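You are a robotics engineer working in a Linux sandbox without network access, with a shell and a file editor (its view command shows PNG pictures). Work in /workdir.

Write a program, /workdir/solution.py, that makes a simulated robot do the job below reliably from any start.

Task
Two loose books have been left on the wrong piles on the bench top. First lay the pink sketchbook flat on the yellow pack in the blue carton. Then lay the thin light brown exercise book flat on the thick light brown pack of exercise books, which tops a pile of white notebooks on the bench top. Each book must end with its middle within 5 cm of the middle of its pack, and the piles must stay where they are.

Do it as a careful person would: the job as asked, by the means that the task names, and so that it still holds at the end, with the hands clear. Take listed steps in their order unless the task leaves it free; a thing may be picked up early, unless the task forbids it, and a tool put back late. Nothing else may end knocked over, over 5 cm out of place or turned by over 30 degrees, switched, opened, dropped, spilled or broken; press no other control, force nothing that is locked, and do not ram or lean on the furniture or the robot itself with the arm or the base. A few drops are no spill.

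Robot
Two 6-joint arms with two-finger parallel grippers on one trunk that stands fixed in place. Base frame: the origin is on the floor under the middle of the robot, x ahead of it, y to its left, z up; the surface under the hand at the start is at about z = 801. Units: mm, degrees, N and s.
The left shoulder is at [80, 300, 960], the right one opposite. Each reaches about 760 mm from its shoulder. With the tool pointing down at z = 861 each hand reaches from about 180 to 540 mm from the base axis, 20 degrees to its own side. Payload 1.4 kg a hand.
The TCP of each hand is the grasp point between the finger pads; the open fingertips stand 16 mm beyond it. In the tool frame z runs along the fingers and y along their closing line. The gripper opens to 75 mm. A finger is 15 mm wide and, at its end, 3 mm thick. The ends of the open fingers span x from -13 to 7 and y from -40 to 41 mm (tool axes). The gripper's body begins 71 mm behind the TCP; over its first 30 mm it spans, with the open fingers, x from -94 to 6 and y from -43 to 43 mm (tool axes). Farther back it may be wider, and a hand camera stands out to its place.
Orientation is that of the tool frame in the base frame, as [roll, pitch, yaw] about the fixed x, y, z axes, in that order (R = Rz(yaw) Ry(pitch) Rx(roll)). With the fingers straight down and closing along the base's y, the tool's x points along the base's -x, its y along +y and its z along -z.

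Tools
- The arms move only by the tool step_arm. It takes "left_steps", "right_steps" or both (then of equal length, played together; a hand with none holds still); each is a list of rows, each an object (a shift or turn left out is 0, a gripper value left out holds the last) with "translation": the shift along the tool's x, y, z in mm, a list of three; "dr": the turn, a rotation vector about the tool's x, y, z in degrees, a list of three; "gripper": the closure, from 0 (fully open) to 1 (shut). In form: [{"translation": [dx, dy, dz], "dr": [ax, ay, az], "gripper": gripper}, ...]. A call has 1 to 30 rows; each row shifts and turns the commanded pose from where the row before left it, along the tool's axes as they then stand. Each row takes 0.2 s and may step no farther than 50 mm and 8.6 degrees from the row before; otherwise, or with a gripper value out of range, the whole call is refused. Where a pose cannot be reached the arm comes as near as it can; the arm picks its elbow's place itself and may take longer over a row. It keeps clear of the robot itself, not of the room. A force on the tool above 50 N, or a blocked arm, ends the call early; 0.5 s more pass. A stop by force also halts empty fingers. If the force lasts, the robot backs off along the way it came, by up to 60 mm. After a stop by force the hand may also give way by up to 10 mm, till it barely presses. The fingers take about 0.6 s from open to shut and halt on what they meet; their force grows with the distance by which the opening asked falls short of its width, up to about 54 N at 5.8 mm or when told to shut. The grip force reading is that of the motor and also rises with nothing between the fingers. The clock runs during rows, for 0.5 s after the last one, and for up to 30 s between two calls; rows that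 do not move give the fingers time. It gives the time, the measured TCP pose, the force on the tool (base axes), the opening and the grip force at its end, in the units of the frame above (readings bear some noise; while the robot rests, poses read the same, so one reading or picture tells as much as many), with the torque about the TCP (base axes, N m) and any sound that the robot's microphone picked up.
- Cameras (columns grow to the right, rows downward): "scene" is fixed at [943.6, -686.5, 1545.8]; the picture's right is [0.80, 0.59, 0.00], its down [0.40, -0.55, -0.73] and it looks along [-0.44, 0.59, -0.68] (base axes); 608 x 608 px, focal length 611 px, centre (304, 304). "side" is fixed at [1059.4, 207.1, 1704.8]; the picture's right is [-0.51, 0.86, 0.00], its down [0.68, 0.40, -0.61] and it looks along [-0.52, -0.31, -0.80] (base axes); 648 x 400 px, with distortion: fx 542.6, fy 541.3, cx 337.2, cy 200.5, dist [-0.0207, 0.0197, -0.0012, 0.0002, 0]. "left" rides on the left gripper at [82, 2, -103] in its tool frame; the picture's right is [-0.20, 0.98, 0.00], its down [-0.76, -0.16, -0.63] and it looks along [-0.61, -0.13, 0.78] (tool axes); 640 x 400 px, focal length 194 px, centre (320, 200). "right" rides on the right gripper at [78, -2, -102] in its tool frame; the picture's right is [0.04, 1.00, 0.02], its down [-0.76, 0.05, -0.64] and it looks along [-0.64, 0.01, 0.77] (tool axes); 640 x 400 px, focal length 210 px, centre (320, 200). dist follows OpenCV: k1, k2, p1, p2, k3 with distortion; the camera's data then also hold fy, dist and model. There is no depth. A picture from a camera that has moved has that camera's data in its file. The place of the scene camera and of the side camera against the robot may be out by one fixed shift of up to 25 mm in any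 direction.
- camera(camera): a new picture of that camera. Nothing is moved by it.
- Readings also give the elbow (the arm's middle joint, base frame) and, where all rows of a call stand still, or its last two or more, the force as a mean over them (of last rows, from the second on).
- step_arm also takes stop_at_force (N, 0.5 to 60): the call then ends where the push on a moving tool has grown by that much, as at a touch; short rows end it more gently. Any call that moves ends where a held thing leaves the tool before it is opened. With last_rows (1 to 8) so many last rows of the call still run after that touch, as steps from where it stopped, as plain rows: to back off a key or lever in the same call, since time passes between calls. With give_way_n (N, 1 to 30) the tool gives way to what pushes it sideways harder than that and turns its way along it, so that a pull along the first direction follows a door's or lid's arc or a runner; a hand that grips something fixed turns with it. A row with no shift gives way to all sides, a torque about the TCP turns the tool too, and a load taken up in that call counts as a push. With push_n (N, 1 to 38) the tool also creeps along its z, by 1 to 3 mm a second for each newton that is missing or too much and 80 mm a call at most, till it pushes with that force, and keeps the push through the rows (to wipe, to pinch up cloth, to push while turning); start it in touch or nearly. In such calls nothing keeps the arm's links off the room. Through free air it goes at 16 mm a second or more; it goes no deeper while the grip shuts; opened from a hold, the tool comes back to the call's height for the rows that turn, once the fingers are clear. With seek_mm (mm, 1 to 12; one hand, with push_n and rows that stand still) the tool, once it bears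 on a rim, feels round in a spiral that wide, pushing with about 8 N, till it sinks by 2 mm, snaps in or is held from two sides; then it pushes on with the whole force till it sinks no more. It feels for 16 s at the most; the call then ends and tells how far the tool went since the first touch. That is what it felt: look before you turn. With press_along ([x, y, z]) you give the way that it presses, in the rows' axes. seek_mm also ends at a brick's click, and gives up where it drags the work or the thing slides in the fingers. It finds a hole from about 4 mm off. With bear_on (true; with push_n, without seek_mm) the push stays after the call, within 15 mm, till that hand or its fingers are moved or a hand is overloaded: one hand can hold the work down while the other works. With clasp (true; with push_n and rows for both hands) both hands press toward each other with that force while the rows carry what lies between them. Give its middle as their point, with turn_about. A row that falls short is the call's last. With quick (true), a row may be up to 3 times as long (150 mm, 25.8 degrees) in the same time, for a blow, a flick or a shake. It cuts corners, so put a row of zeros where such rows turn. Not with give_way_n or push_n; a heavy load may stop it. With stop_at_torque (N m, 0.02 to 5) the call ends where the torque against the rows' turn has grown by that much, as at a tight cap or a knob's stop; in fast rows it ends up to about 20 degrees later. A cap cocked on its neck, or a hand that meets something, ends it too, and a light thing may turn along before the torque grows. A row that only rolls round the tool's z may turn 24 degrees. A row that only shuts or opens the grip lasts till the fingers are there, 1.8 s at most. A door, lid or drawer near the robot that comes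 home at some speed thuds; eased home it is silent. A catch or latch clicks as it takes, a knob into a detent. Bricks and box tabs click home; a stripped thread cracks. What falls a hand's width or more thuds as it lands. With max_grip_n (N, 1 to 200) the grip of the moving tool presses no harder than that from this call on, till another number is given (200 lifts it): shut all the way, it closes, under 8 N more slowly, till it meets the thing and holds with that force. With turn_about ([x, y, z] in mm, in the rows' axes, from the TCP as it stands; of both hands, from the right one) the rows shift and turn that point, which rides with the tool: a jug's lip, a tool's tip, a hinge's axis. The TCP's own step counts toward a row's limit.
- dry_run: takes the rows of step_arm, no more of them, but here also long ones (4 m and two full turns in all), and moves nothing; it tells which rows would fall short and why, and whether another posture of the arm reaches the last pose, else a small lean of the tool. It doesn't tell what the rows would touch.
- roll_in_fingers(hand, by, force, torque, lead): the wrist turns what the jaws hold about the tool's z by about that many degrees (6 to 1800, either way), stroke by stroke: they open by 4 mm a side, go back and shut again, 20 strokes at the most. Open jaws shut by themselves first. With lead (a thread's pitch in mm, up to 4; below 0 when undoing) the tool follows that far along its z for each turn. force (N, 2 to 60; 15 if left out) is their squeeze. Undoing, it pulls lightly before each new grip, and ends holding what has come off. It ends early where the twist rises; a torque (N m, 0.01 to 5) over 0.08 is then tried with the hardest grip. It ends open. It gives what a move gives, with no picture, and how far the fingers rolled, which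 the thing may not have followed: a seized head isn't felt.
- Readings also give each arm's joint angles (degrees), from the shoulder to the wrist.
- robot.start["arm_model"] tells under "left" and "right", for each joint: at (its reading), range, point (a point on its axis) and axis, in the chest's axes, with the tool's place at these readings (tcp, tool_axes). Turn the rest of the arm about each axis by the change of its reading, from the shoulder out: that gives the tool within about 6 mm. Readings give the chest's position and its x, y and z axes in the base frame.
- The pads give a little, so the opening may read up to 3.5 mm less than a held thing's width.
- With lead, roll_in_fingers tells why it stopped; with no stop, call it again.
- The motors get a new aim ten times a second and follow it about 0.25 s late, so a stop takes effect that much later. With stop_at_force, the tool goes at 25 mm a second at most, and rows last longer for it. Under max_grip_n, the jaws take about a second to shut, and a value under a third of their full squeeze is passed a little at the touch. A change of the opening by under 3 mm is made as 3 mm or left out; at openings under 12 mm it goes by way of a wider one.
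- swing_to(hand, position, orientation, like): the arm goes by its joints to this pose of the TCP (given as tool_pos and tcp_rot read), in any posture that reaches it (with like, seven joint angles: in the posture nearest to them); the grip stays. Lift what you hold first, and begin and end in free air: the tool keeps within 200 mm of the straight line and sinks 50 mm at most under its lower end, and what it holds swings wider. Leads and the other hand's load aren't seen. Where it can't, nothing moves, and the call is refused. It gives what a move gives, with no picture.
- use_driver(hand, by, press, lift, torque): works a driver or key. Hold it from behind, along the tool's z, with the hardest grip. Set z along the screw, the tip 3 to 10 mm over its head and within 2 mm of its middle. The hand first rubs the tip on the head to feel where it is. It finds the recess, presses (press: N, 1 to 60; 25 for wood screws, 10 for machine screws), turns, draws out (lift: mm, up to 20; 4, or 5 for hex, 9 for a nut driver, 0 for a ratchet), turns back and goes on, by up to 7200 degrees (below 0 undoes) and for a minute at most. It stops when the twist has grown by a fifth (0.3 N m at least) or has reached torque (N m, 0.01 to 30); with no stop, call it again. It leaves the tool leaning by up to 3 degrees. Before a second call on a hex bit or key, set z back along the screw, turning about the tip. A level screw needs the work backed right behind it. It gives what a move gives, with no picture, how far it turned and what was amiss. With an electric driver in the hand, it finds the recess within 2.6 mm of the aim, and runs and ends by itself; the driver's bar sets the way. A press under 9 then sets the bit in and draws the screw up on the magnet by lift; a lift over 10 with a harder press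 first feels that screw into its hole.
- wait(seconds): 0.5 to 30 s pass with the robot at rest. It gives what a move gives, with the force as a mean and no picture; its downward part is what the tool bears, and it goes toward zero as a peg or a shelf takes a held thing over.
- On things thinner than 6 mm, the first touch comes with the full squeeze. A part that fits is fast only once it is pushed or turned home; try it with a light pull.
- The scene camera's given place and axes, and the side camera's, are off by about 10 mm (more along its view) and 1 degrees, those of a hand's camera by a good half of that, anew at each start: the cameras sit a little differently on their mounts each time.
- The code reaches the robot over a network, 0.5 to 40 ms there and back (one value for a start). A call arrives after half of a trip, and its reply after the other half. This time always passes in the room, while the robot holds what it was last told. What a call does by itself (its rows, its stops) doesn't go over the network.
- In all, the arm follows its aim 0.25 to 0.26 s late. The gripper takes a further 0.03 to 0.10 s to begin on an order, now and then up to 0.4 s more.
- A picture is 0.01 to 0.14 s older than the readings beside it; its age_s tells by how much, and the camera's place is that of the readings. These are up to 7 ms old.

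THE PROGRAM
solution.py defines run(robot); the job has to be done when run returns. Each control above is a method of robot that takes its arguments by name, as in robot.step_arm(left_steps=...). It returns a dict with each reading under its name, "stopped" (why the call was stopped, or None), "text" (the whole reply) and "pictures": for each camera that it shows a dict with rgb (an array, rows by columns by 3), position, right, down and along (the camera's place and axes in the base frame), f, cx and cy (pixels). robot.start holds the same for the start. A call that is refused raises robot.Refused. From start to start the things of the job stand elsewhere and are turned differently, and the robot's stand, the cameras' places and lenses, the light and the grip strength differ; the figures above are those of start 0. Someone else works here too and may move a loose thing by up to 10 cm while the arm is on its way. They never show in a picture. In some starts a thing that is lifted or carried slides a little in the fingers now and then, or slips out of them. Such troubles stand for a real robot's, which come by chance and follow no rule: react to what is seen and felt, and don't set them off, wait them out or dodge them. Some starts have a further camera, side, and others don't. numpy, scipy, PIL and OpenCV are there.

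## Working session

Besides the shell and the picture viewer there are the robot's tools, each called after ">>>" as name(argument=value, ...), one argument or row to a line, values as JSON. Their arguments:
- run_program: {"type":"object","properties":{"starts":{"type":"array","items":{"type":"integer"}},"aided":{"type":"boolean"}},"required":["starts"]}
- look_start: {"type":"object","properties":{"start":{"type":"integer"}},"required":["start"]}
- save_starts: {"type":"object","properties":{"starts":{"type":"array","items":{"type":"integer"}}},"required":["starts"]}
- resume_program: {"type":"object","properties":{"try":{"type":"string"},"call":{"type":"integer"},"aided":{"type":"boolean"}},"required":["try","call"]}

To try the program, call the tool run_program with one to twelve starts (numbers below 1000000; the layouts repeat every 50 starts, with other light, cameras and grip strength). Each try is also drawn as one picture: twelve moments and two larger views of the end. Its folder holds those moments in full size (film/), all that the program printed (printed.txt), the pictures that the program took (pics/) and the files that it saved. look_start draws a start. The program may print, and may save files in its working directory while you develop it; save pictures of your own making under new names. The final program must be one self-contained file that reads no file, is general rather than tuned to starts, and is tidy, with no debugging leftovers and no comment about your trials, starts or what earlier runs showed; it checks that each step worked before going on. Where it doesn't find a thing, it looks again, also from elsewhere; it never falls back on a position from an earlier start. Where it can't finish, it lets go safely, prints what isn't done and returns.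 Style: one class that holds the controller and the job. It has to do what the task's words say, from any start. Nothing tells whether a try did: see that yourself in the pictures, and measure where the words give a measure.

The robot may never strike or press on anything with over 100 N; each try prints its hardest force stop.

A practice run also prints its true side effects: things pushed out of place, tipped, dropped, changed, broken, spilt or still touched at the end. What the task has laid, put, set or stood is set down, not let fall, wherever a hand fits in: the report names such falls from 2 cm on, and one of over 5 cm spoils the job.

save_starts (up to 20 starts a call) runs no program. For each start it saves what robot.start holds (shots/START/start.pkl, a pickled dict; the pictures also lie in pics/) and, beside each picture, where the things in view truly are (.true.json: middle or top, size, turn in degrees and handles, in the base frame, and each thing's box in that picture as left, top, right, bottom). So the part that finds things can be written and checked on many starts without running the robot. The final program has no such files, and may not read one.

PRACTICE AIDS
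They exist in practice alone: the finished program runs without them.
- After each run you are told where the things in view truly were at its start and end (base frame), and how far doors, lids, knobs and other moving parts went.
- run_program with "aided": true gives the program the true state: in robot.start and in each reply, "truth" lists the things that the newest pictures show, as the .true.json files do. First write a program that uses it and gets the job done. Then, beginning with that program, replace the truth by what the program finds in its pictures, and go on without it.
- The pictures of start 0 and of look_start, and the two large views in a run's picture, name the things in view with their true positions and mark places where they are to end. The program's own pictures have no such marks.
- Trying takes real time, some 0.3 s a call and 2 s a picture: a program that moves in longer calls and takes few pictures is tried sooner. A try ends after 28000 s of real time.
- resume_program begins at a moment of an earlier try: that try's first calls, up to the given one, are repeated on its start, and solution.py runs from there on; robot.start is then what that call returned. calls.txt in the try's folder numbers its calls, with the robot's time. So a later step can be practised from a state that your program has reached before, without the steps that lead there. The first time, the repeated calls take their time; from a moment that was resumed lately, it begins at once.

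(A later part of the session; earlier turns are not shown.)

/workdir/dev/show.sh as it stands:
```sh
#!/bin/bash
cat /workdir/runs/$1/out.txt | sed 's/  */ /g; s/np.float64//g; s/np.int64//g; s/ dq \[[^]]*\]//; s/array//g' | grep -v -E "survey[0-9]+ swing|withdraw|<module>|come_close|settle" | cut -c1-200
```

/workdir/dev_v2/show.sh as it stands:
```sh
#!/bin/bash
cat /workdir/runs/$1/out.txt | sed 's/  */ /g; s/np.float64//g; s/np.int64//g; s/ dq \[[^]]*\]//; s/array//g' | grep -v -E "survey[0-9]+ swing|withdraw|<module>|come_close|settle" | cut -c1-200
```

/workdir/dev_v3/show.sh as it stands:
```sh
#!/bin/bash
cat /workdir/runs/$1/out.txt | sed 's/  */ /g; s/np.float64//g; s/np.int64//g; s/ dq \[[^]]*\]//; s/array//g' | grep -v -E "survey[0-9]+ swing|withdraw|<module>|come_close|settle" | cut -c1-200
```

>>> run_program(
  starts=[151,154,155,162,178,183],
  aided=true,
)

```text
start 151: the program ran to its end; ended at 86 s after 64 calls; force stops 0; side effects: exercise c doesn't lie flat; picture: runs/020_start151/film.png
truly, at the start (base frame, mm): sketchbook middle [662.0, -13.0, 923.0], turned -146.0 degrees; small notebook pack of five middle [606.0, 221.0, 941.0], turned 91.0 degrees; exercise book middle [672.0, -320.0, 911.0], turned -90.0 degrees; exercise book pack of six middle [694.0, -46.0, 898.0], turned -146.0 degrees; small notebook pack of five middle [603.0, 222.0, 869.0], turned 91.0 degrees; small notebook pack of five middle [606.0, 221.0, 907.0], turned 90.0 degrees; small notebook pack of five middle [601.0, 227.0, 831.0], turned 95.0 degrees; display carton middle [612.0, 225.0, 859.0], turned -90.0 degrees; small notebook pack of five middle [717.0, -320.0, 893.0], turned -90.0 degrees; notebook pack of five middle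 [737.0, -321.0, 861.0], turned -90.0 degrees; notebook pack of five middle [737.0, -321.0, 826.0], turned -90.0 degrees; bench basket pull handle middle [691.0, 420.0, 1034.0], turned to -0.0 degrees (shut 0.0, open 140.0); bench basket front left wheel middle [794.0, 271.0, 839.0], turned to 0.0 degrees (shut 0.0, open 360.0); notebook pack of five middle [724.0, -30.0, 861.0], turned 14.0 degrees; rubber stamp middle [680.0, -614.0, 847.0], turned -44.0 degrees; notebook pack of five middle [724.0, -30.0, 826.0], turned 14.0 degrees
truly, at the end (base frame, mm): sketchbook middle [578.0, 222.0, 960.0], turned -137.0 degrees; small notebook pack of five middle [606.0, 221.0, 940.0], turned 91.0 degrees; exercise book middle [637.0, -124.0, 892.0], turned -56.0 degrees; exercise book pack of six middle [694.0, -46.0, 898.0], turned -146.0 degrees
truly, parts that move: bench basket pull handle turns from 0 (shut) to 140 (open) degrees: -0 at the start, -0 to -0 on the way, -0 at the end; bench basket front left wheel turns from 0 (shut) to 360 (open) degrees: 0 at the start, 0 to 0 on the way, 0 at the end; bench basket front handle turns from 0 (shut) to 92 (open) degrees: -0 at the start, -0 to -0 on the way, -0 at the end; scanner power switch turns from -9 (shut) to 9 (open) degrees: 9 at the start, 9 to 9 on the way, 9 at the end
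pinch:sk lay:sk pinch:ex DROP0.8 [25, None]

start 154: the program ran to its end; ended at 137 s after 97 calls; force stops 0; side effects: exercise c doesn't lie flat; picture: runs/020_start154/film.png
truly, at the start (base frame, mm): sketchbook middle [665.0, 64.0, 905.0], turned -35.0 degrees; small notebook pack of five middle [601.0, 344.0, 923.0], turned -98.0 degrees; exercise book middle [639.0, -197.0, 893.0], turned -93.0 degrees; exercise book pack of six middle [684.0, 106.0, 880.0], turned -35.0 degrees; small notebook pack of five middle [601.0, 344.0, 889.0], turned -99.0 degrees; small notebook pack of five middle [604.0, 344.0, 851.0], turned -98.0 degrees; display carton middle [600.0, 350.0, 844.0], turned -93.0 degrees; small notebook pack of five middle [684.0, -199.0, 875.0], turned -93.0 degrees; small notebook pack of five middle [605.0, 351.0, 813.0], turned 78.0 degrees; notebook pack of five middle [704.0, -200.0, 843.0], turned -93.0 degrees; notebook pack of five middle [704.0, -200.0, 808.0], turned -93.0 degrees; rubber stamp middle [686.0, -470.0, 829.0], turned -113.0 degrees; marker pen middle [782.0, -414.0, 799.0], turned -122.0 degrees
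truly, at the end (base frame, mm): sketchbook middle [600.0, 332.0, 942.0], turned -17.0 degrees; small notebook pack of five middle [601.0, 344.0, 923.0], turned -98.0 degrees; exercise book middle [657.0, 135.0, 927.0], turned -83.0 degrees; exercise book pack of six middle [684.0, 106.0, 880.0], turned -35.0 degrees
truly, parts that move: bench basket pull handle turns from 0 (shut) to 140 (open) degrees: -0 at the start, -0 to -0 on the way, -0 at the end; bench basket front handle turns from 0 (shut) to 92 (open) degrees: -0 at the start, -0 to -0 on the way, -0 at the end
pinch:sk lay:sk pinch:ex DROP0.4 pinch:ex lay:ex [12, 39]

start 155: the program ran to its end; ended at 163 s after 117 calls; force stops 0; side effects: none; picture: runs/020_start155/film.png
truly, at the start (base frame, mm): sketchbook middle [617.0, 154.0, 906.0], turned -128.0 degrees; small notebook pack of five middle [539.0, 424.0, 924.0], turned -90.0 degrees; exercise book middle [600.0, -121.0, 894.0], turned -90.0 degrees; exercise book pack of six middle [657.0, 133.0, 881.0], turned -128.0 degrees; small notebook pack of five middle [539.0, 424.0, 890.0], turned -92.0 degrees; small notebook pack of five middle [541.0, 424.0, 852.0], turned -91.0 degrees; display carton middle [540.0, 425.0, 843.0], turned -90.0 degrees; small notebook pack of five middle [536.0, 430.0, 814.0], turned 89.0 degrees; rubber stamp middle [670.0, -409.0, 830.0], turned -112.0 degrees; small notebook pack of five middle [645.0, -121.0, 876.0], turned -90.0 degrees; notebook pack of five middle [665.0, -121.0, 844.0], turned -90.0 degrees; notebook pack of five middle [665.0, -121.0, 809.0], turned -90.0 degrees; notebook pack of five middle [670.0, 157.0, 844.0], turned 15.0 degrees; notebook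 pack of five middle [670.0, 157.0, 809.0], turned 15.0 degrees; marker pen middle [791.0, -376.0, 800.0], turned -69.0 degrees
truly, at the end (base frame, mm): sketchbook middle [517.0, 427.0, 943.0], turned -118.0 degrees; small notebook pack of five middle [539.0, 424.0, 924.0], turned -90.0 degrees; exercise book middle [650.0, 122.0, 904.0], turned -104.0 degrees; exercise book pack of six middle [657.0, 133.0, 881.0], turned -128.0 degrees; small notebook pack of five middle [539.0, 424.0, 890.0], turned -92.0 degrees; small notebook pack of five middle [541.0, 424.0, 852.0], turned -91.0 degrees
truly, parts that move: bench basket front left wheel turns from 0 (shut) to 360 (open) degrees: 0 at the start, 0 to 0 on the way, 0 at the end; bench basket pull handle turns from 0 (shut) to 140 (open) degrees: -0 at the start, -0 to -0 on the way, -0 at the end; bench basket front handle turns from 0 (shut) to 92 (open) degrees: -0 at the start, -0 to -0 on the way, -0 at the end
pinch:sk lay:sk pinch:ex DROP0.7 push:ex pinch:ex lay:ex [20, 13]

start 162: the program ran to its end; ended at 61 s after 39 calls; force stops 0; side effects: none; picture: runs/020_start162/film.png
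truly, at the start (base frame, mm): sketchbook middle [653.0, -61.0, 911.0], turned 3.0 degrees; small notebook pack of five middle [579.0, 228.0, 929.0], turned -95.0 degrees; exercise book middle [640.0, -310.0, 900.0], turned -90.0 degrees; exercise book pack of six middle [641.0, -16.0, 887.0], turned 3.0 degrees; display carton middle [576.0, 235.0, 850.0], turned -90.0 degrees; small notebook pack of five middle [579.0, 228.0, 895.0], turned -96.0 degrees; small notebook pack of five middle [577.0, 234.0, 819.0], turned 85.0 degrees; small notebook pack of five middle [582.0, 227.0, 857.0], turned -95.0 degrees; small notebook pack of five middle [685.0, -310.0, 882.0], turned -90.0 degrees; notebook pack of five middle [705.0, -310.0, 849.0], turned -90.0 degrees; notebook pack of five middle [705.0, -310.0, 814.0], turned -90.0 degrees; bench basket pull handle middle [653.0, 430.0, 1022.0], turned to -0.0 degrees (shut 0.0, open 140.0); notebook pack of five middle [697.0, -37.0, 849.0], turned -6.0 degrees; notebook pack of five middle [697.0, -37.0, 814.0], turned -6.0 degrees; rubber stamp middle [708.0, -620.0, 836.0], turned -108.0 degrees
truly, at the end (base frame, mm): sketchbook middle [693.0, -48.0, 911.0], turned -3.0 degrees; small notebook pack of five middle [579.0, 228.0, 929.0], turned -95.0 degrees; exercise book middle [640.0, -310.0, 900.0], turned -90.0 degrees; exercise book pack of six middle [641.0, -16.0, 887.0], turned 3.0 degrees
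truly, parts that move: bench basket pull handle turns from 0 (shut) to 140 (open) degrees: -0 at the start, -0 to -0 on the way, -0 at the end; bench basket front handle turns from 0 (shut) to 92 (open) degrees: -0 at the start, -0 to -0 on the way, -0 at the end; bench basket front left wheel turns from 0 (shut) to 360 (open) degrees: 0 at the start, 0 to 0 on the way, 0 at the end
pinch:sk DROP1.0 [None, None]

start 178: the program ran to its end; ended at 133 s after 96 calls; force stops 0; side effects: exercise c doesn't lie flat; picture: runs/020_start178/film.png
truly, at the start (base frame, mm): sketchbook middle [583.0, -95.0, 909.0], turned -47.0 degrees; small notebook pack of five middle [526.0, 189.0, 928.0], turned -98.0 degrees; exercise book middle [548.0, -350.0, 898.0], turned -95.0 degrees; exercise book pack of six middle [610.0, -59.0, 885.0], turned -47.0 degrees; small notebook pack of five middle [593.0, -354.0, 880.0], turned -95.0 degrees; notebook pack of five middle [613.0, -356.0, 847.0], turned -95.0 degrees; notebook pack of five middle [613.0, -356.0, 812.0], turned -95.0 degrees; small notebook pack of five middle [526.0, 189.0, 894.0], turned -99.0 degrees; small notebook pack of five middle [529.0, 189.0, 856.0], turned -98.0 degrees; small notebook pack of five middle [532.0, 204.0, 818.0], turned 84.0 degrees; display carton middle [536.0, 199.0, 847.0], turned -95.0 degrees; notebook pack of five middle [636.0, -76.0, 847.0], turned 2.0 degrees; rubber stamp middle [502.0, -615.0, 834.0], turned -46.0 degrees; notebook pack of five middle [634.0, -72.0, 812.0], turned 2.0 degrees; bench basket pull handle middle [631.0, 386.0, 1021.0], turned to -0.0 degrees (shut 0.0, open 140.0); bench basket front left wheel middle [721.0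, 229.0, 826.0], turned to 0.0 degrees (shut 0.0, open 360.0)
truly, at the end (base frame, mm): sketchbook middle [523.0, 166.0, 947.0], turned -14.0 degrees; small notebook pack of five middle [526.0, 189.0, 928.0], turned -98.0 degrees; exercise book middle [596.0, -31.0, 931.0], turned -84.0 degrees; exercise book pack of six middle [610.0, -59.0, 885.0], turned -47.0 degrees
truly, parts that move: bench basket pull handle turns from 0 (shut) to 140 (open) degrees: -0 at the start, -0 to -0 on the way, -0 at the end; bench basket front left wheel turns from 0 (shut) to 360 (open) degrees: 0 at the start, 0 to 0 on the way, 0 at the end; bench basket front handle turns from 0 (shut) to 92 (open) degrees: -0 at the start, -0 to -0 on the way, -0 at the end
pinch:sk DROP0.0 pinch:sk lay:sk pinch:ex lay:ex [23, 30]

start 183: the program ran to its end; ended at 140 s after 97 calls; force stops 0; side effects: none; picture: runs/020_start183/film.png
truly, at the start (base frame, mm): sketchbook middle [503.0, 13.0, 924.0], turned -115.0 degrees; small notebook pack of five middle [414.0, 261.0, 942.0], turned -81.0 degrees; exercise book middle [526.0, -266.0, 912.0], turned -85.0 degrees; exercise book pack of six middle [547.0, 2.0, 899.0], turned -115.0 degrees; bench basket pull handle middle [479.0, 473.0, 1035.0], turned to -0.0 degrees (shut 0.0, open 140.0); small notebook pack of five middle [414.0, 261.0, 908.0], turned -82.0 degrees; small notebook pack of five middle [571.0, -262.0, 894.0], turned -85.0 degrees; small notebook pack of five middle [417.0, 262.0, 870.0], turned -81.0 degrees; display carton middle [417.0, 272.0, 862.0], turned -85.0 degrees; notebook pack of five middle [591.0, -260.0, 862.0], turned -85.0 degrees; notebook pack of five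 middle [591.0, -260.0, 827.0], turned -85.0 degrees; bench basket front handle middle [580.0, 481.0, 1171.0], turned to -0.0 degrees (shut 0.0, open 92.0); rubber stamp middle [538.0, -593.0, 848.0], turned -71.0 degrees; bench basket front left wheel middle [595.0, 334.0, 840.0], turned to 0.0 degrees (shut 0.0, open 360.0); notebook pack of five middle [563.0, 18.0, 862.0], turned 2.0 degrees
truly, at the end (base frame, mm): sketchbook middle [396.0, 261.0, 961.0], turned -109.0 degrees; small notebook pack of five middle [414.0, 261.0, 942.0], turned -81.0 degrees; exercise book middle [548.0, -4.0, 922.0], turned -57.0 degrees; exercise book pack of six middle [547.0, 2.0, 899.0], turned -115.0 degrees; bench basket pull handle middle [479.0, 473.0, 1035.0], turned to -0.0 degrees (shut 0.0, open 140.0); small notebook pack of five middle [414.0, 261.0, 908.0], turned -82.0 degrees; small notebook pack of five middle [417.0, 262.0, 870.0], turned -81.0 degrees; display carton middle [417.0, 272.0, 862.0], turned -85.0 degrees; bench basket front handle middle [580.0, 481.0, 1171.0], turned to -0.0 degrees (shut 0.0, open 92.0)
truly, parts that move: bench basket pull handle turns from 0 (shut) to 140 (open) degrees: -0 at the start, -0 to -0 on the way, -0 at the end; bench basket front handle turns from 0 (shut) to 92 (open) degrees: -0 at the start, -0 to -0 on the way, -0 at the end; bench basket front left wheel turns from 0 (shut) to 360 (open) degrees: 0 at the start, 0 to 0 on the way, 0 at the end
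pinch:sk DROP0.9 pinch:sk lay:sk pinch:ex lay:ex [17, 7]
```

```bash
cd /workdir/dev && python3 - <<'EOF'
import pickle,numpy as np,cv2
ims=[]
for s in (178,154,151,162):
    L=pickle.load(open(f'/workdir/runs/020_start{s}/log.pkl','rb'))
    P=[r['pictures']['scene']['rgb'] for k,kw,r in L if k=='camera' and kw['camera']=='scene']
    S=[r['pictures']['side']['rgb'] for k,kw,r in L if k=='camera' and kw['camera']=='side']
    im=np.zeros((800,400,3),'uint8')
    for k,p in enumerate((P[-1],S[-1])):
        f=400/max(p.shape);q=cv2.resize(p,None,fx=f,fy=f,interpolation=cv2.INTER_AREA);im[400*k:400*k+q.shape[0],:q.shape[1]]=q
    ims.append(im)
cv2.imwrite('m.png',np.hstack(ims)[...,::-1])
EOF
./show.sh 020_start178 | tail -19 | sed 's/bl\[[^]]*\]...//'; grep -E "T sketch" ../runs/020_start162/out.txt | tail -5
```

```text
 #98 pinch1024 grip725 r tip [ 490. -320. 957.7] err [-1.2 0.6 -4.8] gap 5.1
UPDATE 102 ['scene', 'side'] sk[0 5 1 0]1.0 ex[2 0 1 0]0.9  br[1 5 0 0]0.9 ye[-3 4 0 1]0.6 [11.7 1.8 6.5 -0.2 -0.2 0.3]
GRASP [23.2 68.7] -90 [-1.6 -4.8]
ACT lay exercise book 
 T exercise book [ 551. -350. 971. -96. 16.]
 #103 lay1040 move720 r tip [ 489.1 -319.5 990.8] err [-1.1 0.5 6.9] gap 5.1
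UPDATE 107 ['scene', 'side'] sk[0 5 1 0]1.0 ex[2 0 1 1]1.0  br[1 6 0 0]0.9 ye[-2 5 0 1]0.6 [11.8 2. 6.7 -0.2 -0.2 0.3]
GRASP [25. 68.8] -90 [ 0.1 -4.4]
 T exercise book [580. -28. 966. -82. 16.]
 #108 lay1040 move720 r tip [504.7 -10.8 988.4] err [0.9 1.3 8.6] gap 5.1
 T exercise book [579. -28. 959. -82. 17.]
UPDATE 113 ['scene', 'side'] sk[0 5 1 0]1.0 ex[1 3 2 0]0.9  br[1 5 0 0]0.3 ye[-2 5 0 1]0.6 [12. 2.3 6.9 -0.2 -0.2 0.3]
GRASP [24.6 76.7] -93 [ 1.1 -4. ]
 T exercise book [593. -31. 945. -82. 15.]
 #114 lay1048 move720 r tip [518.8 -15.5 966.5] err [ 1.6 3.2 10.1] gap 5.1
 T exercise book [596. -31. 934. -84. 13.]
 #115 let_go1008 move720 r tip [516.5 -18.9 921.4] err [-2.9 -0.2 -5.7] gap 71.7
 #116 let_go1011 move720 r tip [474.9 -22.9 922.7] err [-2.7 -0.8 -4.3] gap 71.7
UPDATE 124 ['scene', 'side', 'right'] sk[0 5 1 0]1.0 ex[ -7 -3 -22 6]0.5  br[1 5 0 0]0.3 ye[-2 4 0 1]0.6 [-2.9 1.5 -1.3 0.7 1.3 0.6]
      T sketchbook [556.  200.  994.5  18.   21. ]
      T sketchbook [ 555.   199.  1005.5   18.    23. ]
      T sketchbook [ 671.   -52.  1009.5   -2.    22. ]
      T sketchbook [678.  -47.  938.5  -2.   13. ]
      T sketchbook [693.  -48.  915.5  -3.    0. ]
```

View /workdir/dev/m.png

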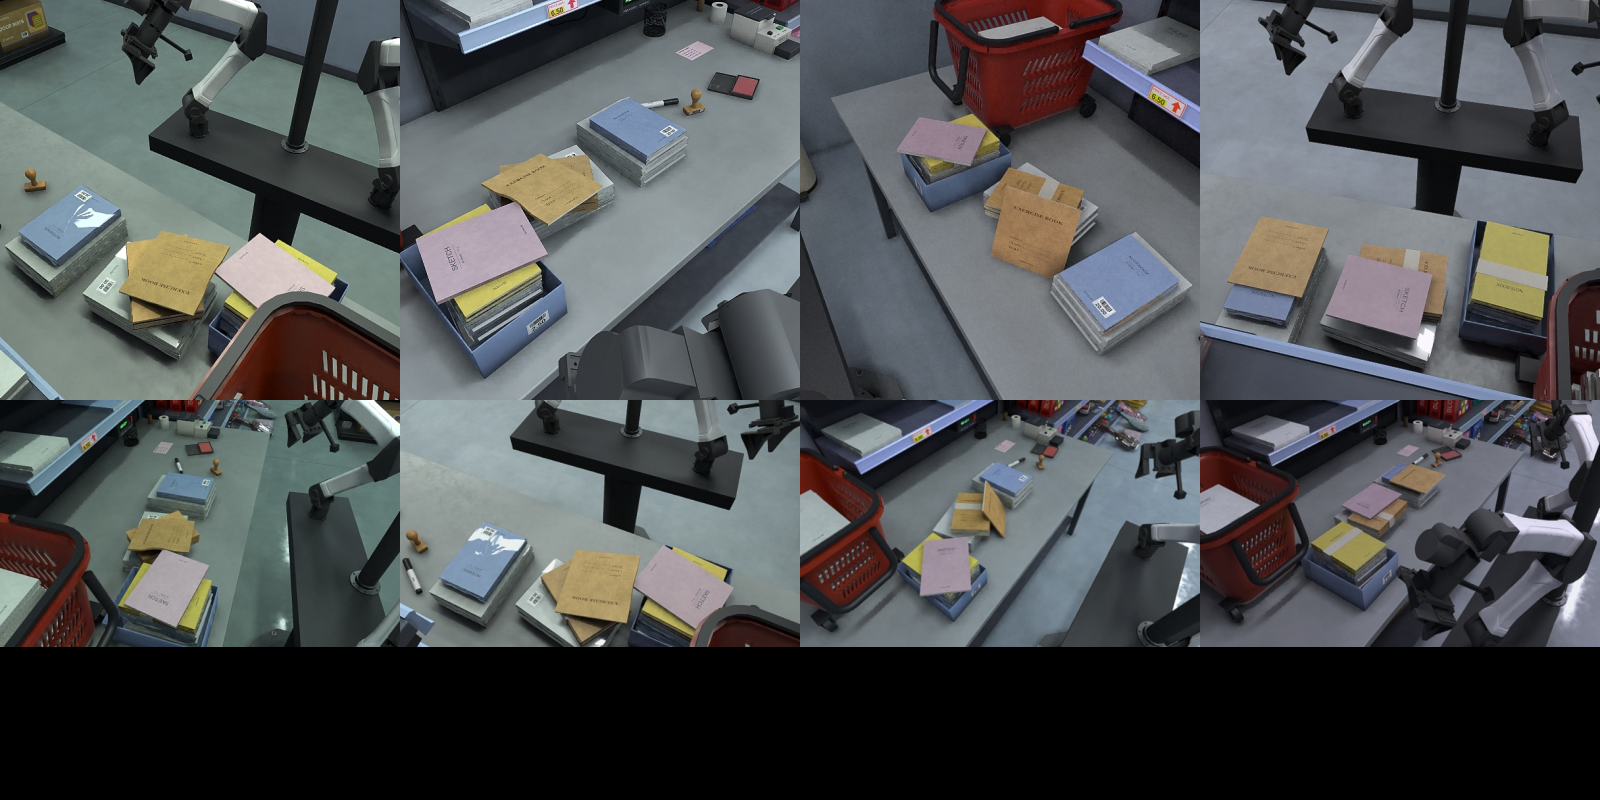

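```bash
cd /workdir/dev && ls && cat build.sh && cat p1_head.py
```

```text
base.py
brief.py
build.sh
col.py
ed.py
exp1.py
exp2.py
exp3.py
geo.py
harness.py
hull.npy
kin.py
m.png
m2.png
mont.py
p1_head.py
p2_see.py
p3_move.py
p4_plan.py
p5_job.py
proto.py
replay.py
show.sh
t_all.py
t_carton.py
t_cover.py
t_first.py
t_hand.py
t_hard.py
t_hull.py
t_plan.py
t_push.py
t_see.py
tips.py
tips2.py
#!/bin/bash
cd /workdir/dev
cat p1_head.py <(echo) p2_see.py p3_move.py p4_plan.py p5_job.py > ../solution.py
if [ "$1" != final ]; then echo "NOSIDE=${NOSIDE:-0};MODE='$MODE'" >> ../solution.py; cat harness.py >> ../solution.py; fi
python3 -m py_compile ../solution.py && wc -l ../solution.py
"""Lay two loose books on their packs.

The books and packs are tracked as rectangles whose edges are fitted in all cameras, together with the errors of
the cameras' places. A book is pinched by its faces where it stands out over its pile; if the hands cannot get at
such a place, it is first pushed along by its edge. It is then carried over, set down far edge first, and checked.
"""
import contextlib
import itertools
import math
from types import SimpleNamespace

import cv2
import numpy as np
from scipy.spatial.transform import Rotation

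UP = np.array([0.0, 0.0, 1.0])
HANDS = {"left": 1, "right": -1}

# Things: colour, rough size (width, length, thickness) and rough height of the top over the bench, in mm.
THINGS = {
    "sketchbook": SimpleNamespace(colour="pink", size=(150.0, 200.0, 9.0), height=119.0),
    "exercise book": SimpleNamespace(colour="brown", size=(181.0, 186.0, 6.0), height=106.0),
    "yellow pack": SimpleNamespace(colour="yellow", size=(150.0, 210.0, 30.0), height=148.0),
    "blue pack": SimpleNamespace(colour="blue", size=(150.0, 210.0, 30.0), height=100.0),
    "brown pack": SimpleNamespace(colour="brown", size=(150.0, 210.0, 40.0), height=110.0),
}
GOALS = {"sketchbook": "yellow pack", "exercise book": "brown pack"}
COVERED_BY = {"brown pack": "sketchbook", "blue pack": "exercise book"}
PACKS = [name for name in THINGS if name not in GOALS]
SAG = {"sketchbook": 0.04, "exercise book": 0.3}  # slope of a book that is held 100 mm from its middle
BASKET_HANDLE = np.array([75.0, 90.0, 0.0])  # about where it hangs, from the middle of the yellow pack
ROUGH_BENCH_Z = 801.0
STRAY_HEIGHTS = range(10, 161, 15)  # over the bench, where a lost book is looked for
BENCH_AREA = np.array([[200.0, -700.0], [1000.0, 700.0]])

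# Ranges of hue (degrees) and saturation in the plane (log R/G, log B/G), taken against the room's grey.
COLOURS = {
    "pink": (-15, 55, 0.085, 0.33),
    "brown": (-71, -42, 0.22, 0.8),
    "yellow": (-97, -71, 0.33, 1.3),
    "blue": (95, 150, 0.14, 0.7),
}

# The estimate holds for each thing x, y, z, yaw, two tilts, width and length, and for each camera a shift and a turn.
SLOTS = {name: np.arange(8) + 8 * k for k, name in enumerate(THINGS)}
SLOTS.update({name: np.arange(6) + 8 * len(THINGS) + 6 * k for k, name in enumerate(["scene", "side", *HANDS])})
FIXED_CAMERA_DOUBT = (18.0, 18.0, 18.0, 1.0, 1.0, 1.0)
HAND_DOUBT = (6.0, 6.0, 6.0, 3.0, 3.0, 3.0)
LAID_DOUBT = (15.0, 15.0, 2.0, 8.0, 0.2, 0.2)
CORNERS = np.array([[1, -1], [1, 1], [-1, 1], [-1, -1]]) / 2

# Arm. Joints: swing, shoulder, elbow, wrist pitch, wrist yaw, roll.
SWING_AXIS = np.array([60.0, 300.0])
SHOULDER_OUT, SHOULDER_Z = 20.0, 960.0
UPPER_ARM, FOREARM, FOREARM_BEND = 264.0, 252.3, 13.75
WRIST_LINK = 74.0
WRIST_TO_TCP = np.array([44.0, 0.0, 166.0])
JOINT_LOW = np.array([-100.0, -88.0, 24.0, -88.0, -88.0, -118.0])
JOINT_HIGH = np.array([100.0, 118.0, 175.0, 88.0, 88.0, 118.0])
JOINT_STIFFNESS = np.array([80.0, 80.0, 80.0, 10.0, 10.0, 10.0])  # N m per radian
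JOINT_FRICTION = np.array([0.15, 0.7, 0.7, 0.4, 0.3, 0.3])  # degrees by which a joint trails its aim
LEVEL_TOOL = np.array([[0.0, 0.0, 1.0], [0.0, 1.0, 0.0], [-1.0, 0.0, 0.0]])
TUCKED = (-40.0, 110.0, 70.0, 0.0, 0.0)  # postures, without the swing
SURVEYING = (10.0, 55.0, 80.0, 0.0, 0.0)
PARKING_SWING = 50.0  # outward, out of the way of the other arm

# Gripper, in tool axes.
FULL_GAP = 75.0
FINGERTIP = np.array([-3.0, 0.0, 16.0])
FINGERTIP_CORNER = np.array([5.0, 0.0, 16.0])
OPEN_FINGER_OUTLINE = np.array([[-35, 37.5, -28], [-13, 37.5, 4], [4, 37.5, 15.5], [5, 41, 16], [5, 46.2, -11],
                                [5, 59.8, -44]])
# Sections of the fingers, the body and the camera: z, least x, greatest x, and the half height when the fingers are shut.
HAND_PARTS = [
    [(16, -11, 5, 3.5), (-4, -18, 6, 7), (-20, -32, 8, 13), (-38, -56, 10, 21), (-52, -92, 10, 26), (-65, -94, 10, 26)],
    [(-68, -100, 12, 45), (-95, -100, 12, 45), (-115, -82, -6, 38), (-170, -88, 0, 46), (-215, -90, 0, 48)],
    [(-90, 65, 105, 27), (-115, 55, 112, 27), (-140, 20, 108, 27)],
]
HAND_POINTS = np.array([(x, side * y, z) for part in HAND_PARTS for front, rear in zip(part, part[1:])
                        for z, least, greatest, y in np.linspace(front, rear, 3)
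                        for x in np.linspace(least, greatest, 2 + int(greatest - least) // 25) for side in (1, -1)])

# Handling, in mm, degrees and N.
BITE = 24.0  # how far the fingertips go in from a book's edge
PINCH_GAP = 72.0
CARRY_HEIGHT = 25.0
BOOK_WEIGHT, PACK_WEIGHT = 1.7, 6.0
LEAST_ROOM = 3.0  # between the hand and anything that it should not touch
FINGER_ROOM = 14.0  # between the lower finger and the pack, as a book is set down
PUSH_SPANS, PUSH_RUN_UP = (42.0, 64.0), 13.0
PUSH_PRESS, PUSH_FORCE = 3.0, 2.0
TIPPING_LOAD = 14.0  # a pack may stand out over the front of its pile: the load stays within this of its middle
WELL_CENTRED, CENTRED = 42.0, 48.0
WELL_SEEN = 0.3  # share of an outline
EASY_GRASP = 70.0  # cost below which no push is considered


def turn(axis, degrees):
    c, s = math.cos(math.radians(degrees)), math.sin(math.radians(degrees))
    if axis == "y":
        return np.array([[c, 0.0, s], [0.0, 1.0, 0.0], [-s, 0.0, c]])
    return np.array([[c, -s, 0.0], [s, c, 0.0], [0.0, 0.0, 1.0]])


def spin(vector):
    """Matrix of a rotation vector in degrees."""
    return cv2.Rodrigues(np.radians(np.asarray(vector, float)))[0]


def spin_between(axes, other):
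    """Rotation vector in degrees, in the first frame, that leads to the second."""
    return Rotation.from_matrix(axes.T @ other).as_rotvec(degrees=True)


def towards(degrees):
    return turn("z", degrees)[:, 0]


def bearing(vector):
    return math.degrees(math.atan2(vector[1], vector[0]))


def slope_of(direction):
    """Degrees by which a direction points below level."""
    return bearing((math.hypot(*direction[:2]), -direction[2]))


def wrap(degrees, period=360.0):
    return (degrees + period / 2) % period - period / 2


def level(vector):
    return vector * (1.0, 1.0, 0.0)


def length(vectors):
    return np.linalg.norm(vectors, axis=-1)


def grid(*ranges):
    return np.stack(np.meshgrid(*ranges, indexing="ij"), axis=-1).reshape(-1, len(ranges)).astype(float)


def tool_axes(heading, pitch, roll):
    """Tool pointing along `heading`, `pitch` below level; with a roll of +-90 the fingers close up and down."""
    return turn("z", heading) @ turn("y", pitch) @ LEVEL_TOOL @ turn("z", roll)


def tip_pose(tip, axes, gap=0.0):
    """Pose of the TCP that puts the lower fingertip at `tip` when the fingers are `gap` apart."""
    return tip - axes @ FINGERTIP + axes[:, 1] * math.copysign(gap / 2, axes[2, 1]), axes


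def fingertip(pose):
    return pose[0] + pose[1] @ FINGERTIP


def hand_points(pose, gap):
    """Points on the outside of the fingers, the gripper's body and the camera."""
    spread = np.sign(HAND_POINTS) * (0, gap / 2, 0) * (HAND_POINTS[:, 2:] >= HAND_PARTS[0][-1][0])
    return pose[0] + (HAND_POINTS + spread) @ pose[1].T


def shifted(pose, shift):
    return pose[0] + shift, pose[1]


def straight_path(start, end, step, turn_step):
    """Poses that lead from one pose to another in steps of at most so many mm and degrees."""
    shift, rotation = end[0] - start[0], spin_between(start[1], end[1])
    count = math.ceil(max(1, length(shift) / step, length(rotation) / turn_step))
    return [(start[0] + share * shift, start[1] @ spin(share * rotation)) for share in np.arange(1, count + 1) / count]


def arm_base(hand):
    return np.array([SWING_AXIS[0], SWING_AXIS[1] * HANDS[hand], SHOULDER_Z])


def arm_pose(hand, joints):
    """Pose of the TCP at these joint angles."""
    swing, shoulder, elbow, pitch, yaw, roll = joints
    slopes = np.array([shoulder, shoulder + elbow - FOREARM_BEND, shoulder + elbow + pitch]) - 90
    links = np.array([UPPER_ARM, FOREARM, WRIST_LINK])
    wrist = (SHOULDER_OUT + links @ np.cos(np.radians(slopes)), 0.0, -links @ np.sin(np.radians(slopes)))
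    axes = turn("z", swing) @ turn("y", slopes[2]) @ turn("z", yaw) @ LEVEL_TOOL @ turn("z", roll)
    return arm_base(hand) + turn("z", swing) @ wrist + axes @ WRIST_TO_TCP, axes


def arm_joints(hand, pose):
    """Joint angles for a pose of the TCP, elbow up; beyond reach the elbow stays at its limit."""
    position, axes = pose
    wrist = position - axes @ WRIST_TO_TCP - arm_base(hand)
    swing = bearing(wrist)
    local = turn("z", -swing) @ axes
    yaw = math.degrees(math.atan2(local[1, 2], math.hypot(local[0, 2], local[2, 2])))
    slope = math.degrees(math.atan2(-local[2, 2], local[0, 2]))
    roll = bearing((turn("y", slope) @ turn("z", yaw) @ LEVEL_TOOL).T @ local[:, 0])
    out = math.hypot(wrist[0], wrist[1]) - SHOULDER_OUT - WRIST_LINK * math.cos(math.radians(slope))
    up = wrist[2] + WRIST_LINK * math.sin(math.radians(slope))
    cosine = (out ** 2 + up ** 2 - UPPER_ARM ** 2 - FOREARM ** 2) / (2 * UPPER_ARM * FOREARM)
    bend = max(math.acos(max(-1.0, min(1.0, cosine))), math.radians(JOINT_LOW[2] - FOREARM_BEND))
    shoulder = bearing((up, out)) - bearing((UPPER_ARM + FOREARM * math.cos(bend), FOREARM * math.sin(bend)))
    elbow = math.degrees(bend) + FOREARM_BEND
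    return np.array([swing, shoulder, elbow, slope + 90 - shoulder - elbow, yaw, roll])


def joint_margin(hand, *poses):
    """Degrees left to the nearest joint limit over these poses."""
    joints = np.array([arm_joints(hand, pose) for pose in poses])
    return min((joints - JOINT_LOW).min(), (JOINT_HIGH - joints).min())


def raised(hand, joints):
    """These joint angles with the shoulder turned back so that the hand comes up by about a hand's width."""
    reach = length(arm_pose(hand, joints)[0] - arm_base(hand))
    return joints - np.array([0, math.degrees(110 / reach), 0, 0, 0, 0])


def joint_give(hand, joints, force):
    """How far beyond `joints` the soft motors must aim for the fingertips to exert `force`."""
    levers = np.array([fingertip(arm_pose(hand, joints + step)) - fingertip(arm_pose(hand, joints - step))
                       for step in np.eye(6) / 2]) / math.radians(1) / 1000
    return np.degrees(levers @ force / JOINT_STIFFNESS)


def sample(image, pixels):
    """Values of the image at these pixel places; zero outside it."""
    flat = np.clip(pixels - 0.5, -10, 5000).astype(np.float32).reshape(len(pixels), -1, 2)
    return cv2.remap(image, flat, None, cv2.INTER_LINEAR).reshape(pixels.shape[:-1] + image.shape[2:])


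def to_pixels(view, points):
    """Pixel places of points given in a camera's axes; those behind it land far outside the picture."""
    depth = points[..., 2:]
    return np.where(depth > 15, view.centre + view.focal * points[..., :2] / np.maximum(depth, 15), -1e4)


def in_picture(view, pixels, margin=3):
    return ((pixels > margin) & (pixels < np.array(view.light.shape[::-1]) - margin)).all(axis=-1)


def rim_points(count):
    """Points round the unit square, and the outward normal at each."""
    shares = (np.arange(count)[:, None] + 1) / (count + 1)
    sides = list(zip(CORNERS, np.roll(CORNERS, -1, axis=0)))
    return np.vstack([a + shares * (b - a) for a, b in sides]), np.repeat([a + b for a, b in sides], count, axis=0)


def on_face(box, spots):
    """Base-frame places of points given in mm on a box's top face."""
    return box.top + spots @ box.axes[:, :2].T


def beyond_rim(box, points):
    """How far points lie outside a box's outline seen from above; negative inside."""
    excess = np.abs((points - box.top) @ turn("z", box.yaw)[:, :2]) - box.size / 2
    x, y = excess[..., 0], excess[..., 1]
    return np.where((x > 0) & (y > 0), np.sqrt(x * x + y * y), np.maximum(x, y))


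def placed(box, top, yaw):
    return SimpleNamespace(top=top, yaw=yaw, axes=turn("z", yaw), size=box.size, thickness=box.thickness)


def pushed(box, point, shift):
    """Where a box comes to lie when a finger takes this point of it along by `shift`."""
    lever = level(point - box.top)
    degrees = math.degrees(np.cross(lever, shift)[2] / (lever @ lever + box.size @ box.size / 6))
    return placed(box, box.top + lever + shift - turn("z", degrees) @ lever, box.yaw + degrees)


def cheapest(options):
    return min((each for each in options if each and each.cost < np.inf), key=lambda each: each.cost, default=None)


def tightness_cost(room):
    return 0.4 * np.maximum(12 - room, 0) ** 2


def offset_cost(offset):
    return 0.3 * offset + 1.5 * max(offset - 26, 0)


def ways_out(box, points, clear):
    """For each side of a box, the shift that way that takes all the points `clear` mm outside its outline."""
    shifts = []
    for quarter in range(4):
        outward, aside, _ = turn("z", box.yaw + 90 * quarter).T
        depth, width = np.roll(box.size, quarter) / 2 + clear
        in_line = np.abs((points - box.top) @ aside) < width
        shifts.append(np.max(in_line * (depth - (points - box.top) @ outward), axis=-1, initial=0)[..., None] * outward)
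    return np.stack(shifts, axis=-2)


def undercut(pitch):
    """How far below a book the lower fingertip goes in or out."""
    return max(13.0, 3 + BITE * math.tan(math.radians(pitch)))


def points_below_book(heading, pitch, roll):
    """The points of the open hand that can meet a book's pack, taken from the lower fingertip."""
    points = hand_points(tip_pose(np.zeros(3), tool_axes(heading, pitch, roll), PINCH_GAP), PINCH_GAP)
    return points[points[:, 2] < undercut(pitch) + 4]


def droop(book, spots):
    """How a book that is pinched at these spots sags along its own two axes."""
    return -SAG[book] * spots / 100 * (length(spots)[..., None] / 100) ** 3


def downhill(grasp, pitch):
    """How a held book falls away along its own two axes."""
    return towards(grasp.angle)[:2] * math.sin(math.radians(pitch)) + grasp.droop


def pinch_poses(grasp, box, pitch):
    """The poses by which a grasp takes a book from the place `box` or, in reverse, leaves it there.

    The fingers point a little down, so the pinched edge rises as they shut, while the far edge stays on the pack."""
    axes = box.axes @ tool_axes(grasp.angle, pitch, grasp.roll)
    tip, ahead, up = on_face(box, grasp.spot), box.axes @ towards(grasp.angle), box.axes[:, 2]
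    inside = tip_pose(tip - up * (box.thickness + undercut(pitch)), axes, PINCH_GAP)
    rise = ((CORNERS * box.size - grasp.spot) @ downhill(grasp, pitch)).max()
    shut = tip_pose(tip + up * (rise - box.thickness / 2) + ahead * rise * math.radians(pitch) / 2, axes)
    points = hand_points(inside, PINCH_GAP)
    low = points[(points - tip) @ up < 0]
    way = next((way for way in range(42, 90, 8) if beyond_rim(box, low - way * ahead).min() > 13), 90)
    return SimpleNamespace(look=shifted(inside, 45 * UP - (way + 15) * ahead), front=shifted(inside, -way * ahead),
                           inside=inside, shut=shut, place=(*box.top, box.yaw, *np.degrees(np.cross(UP, up))[:2]))
```

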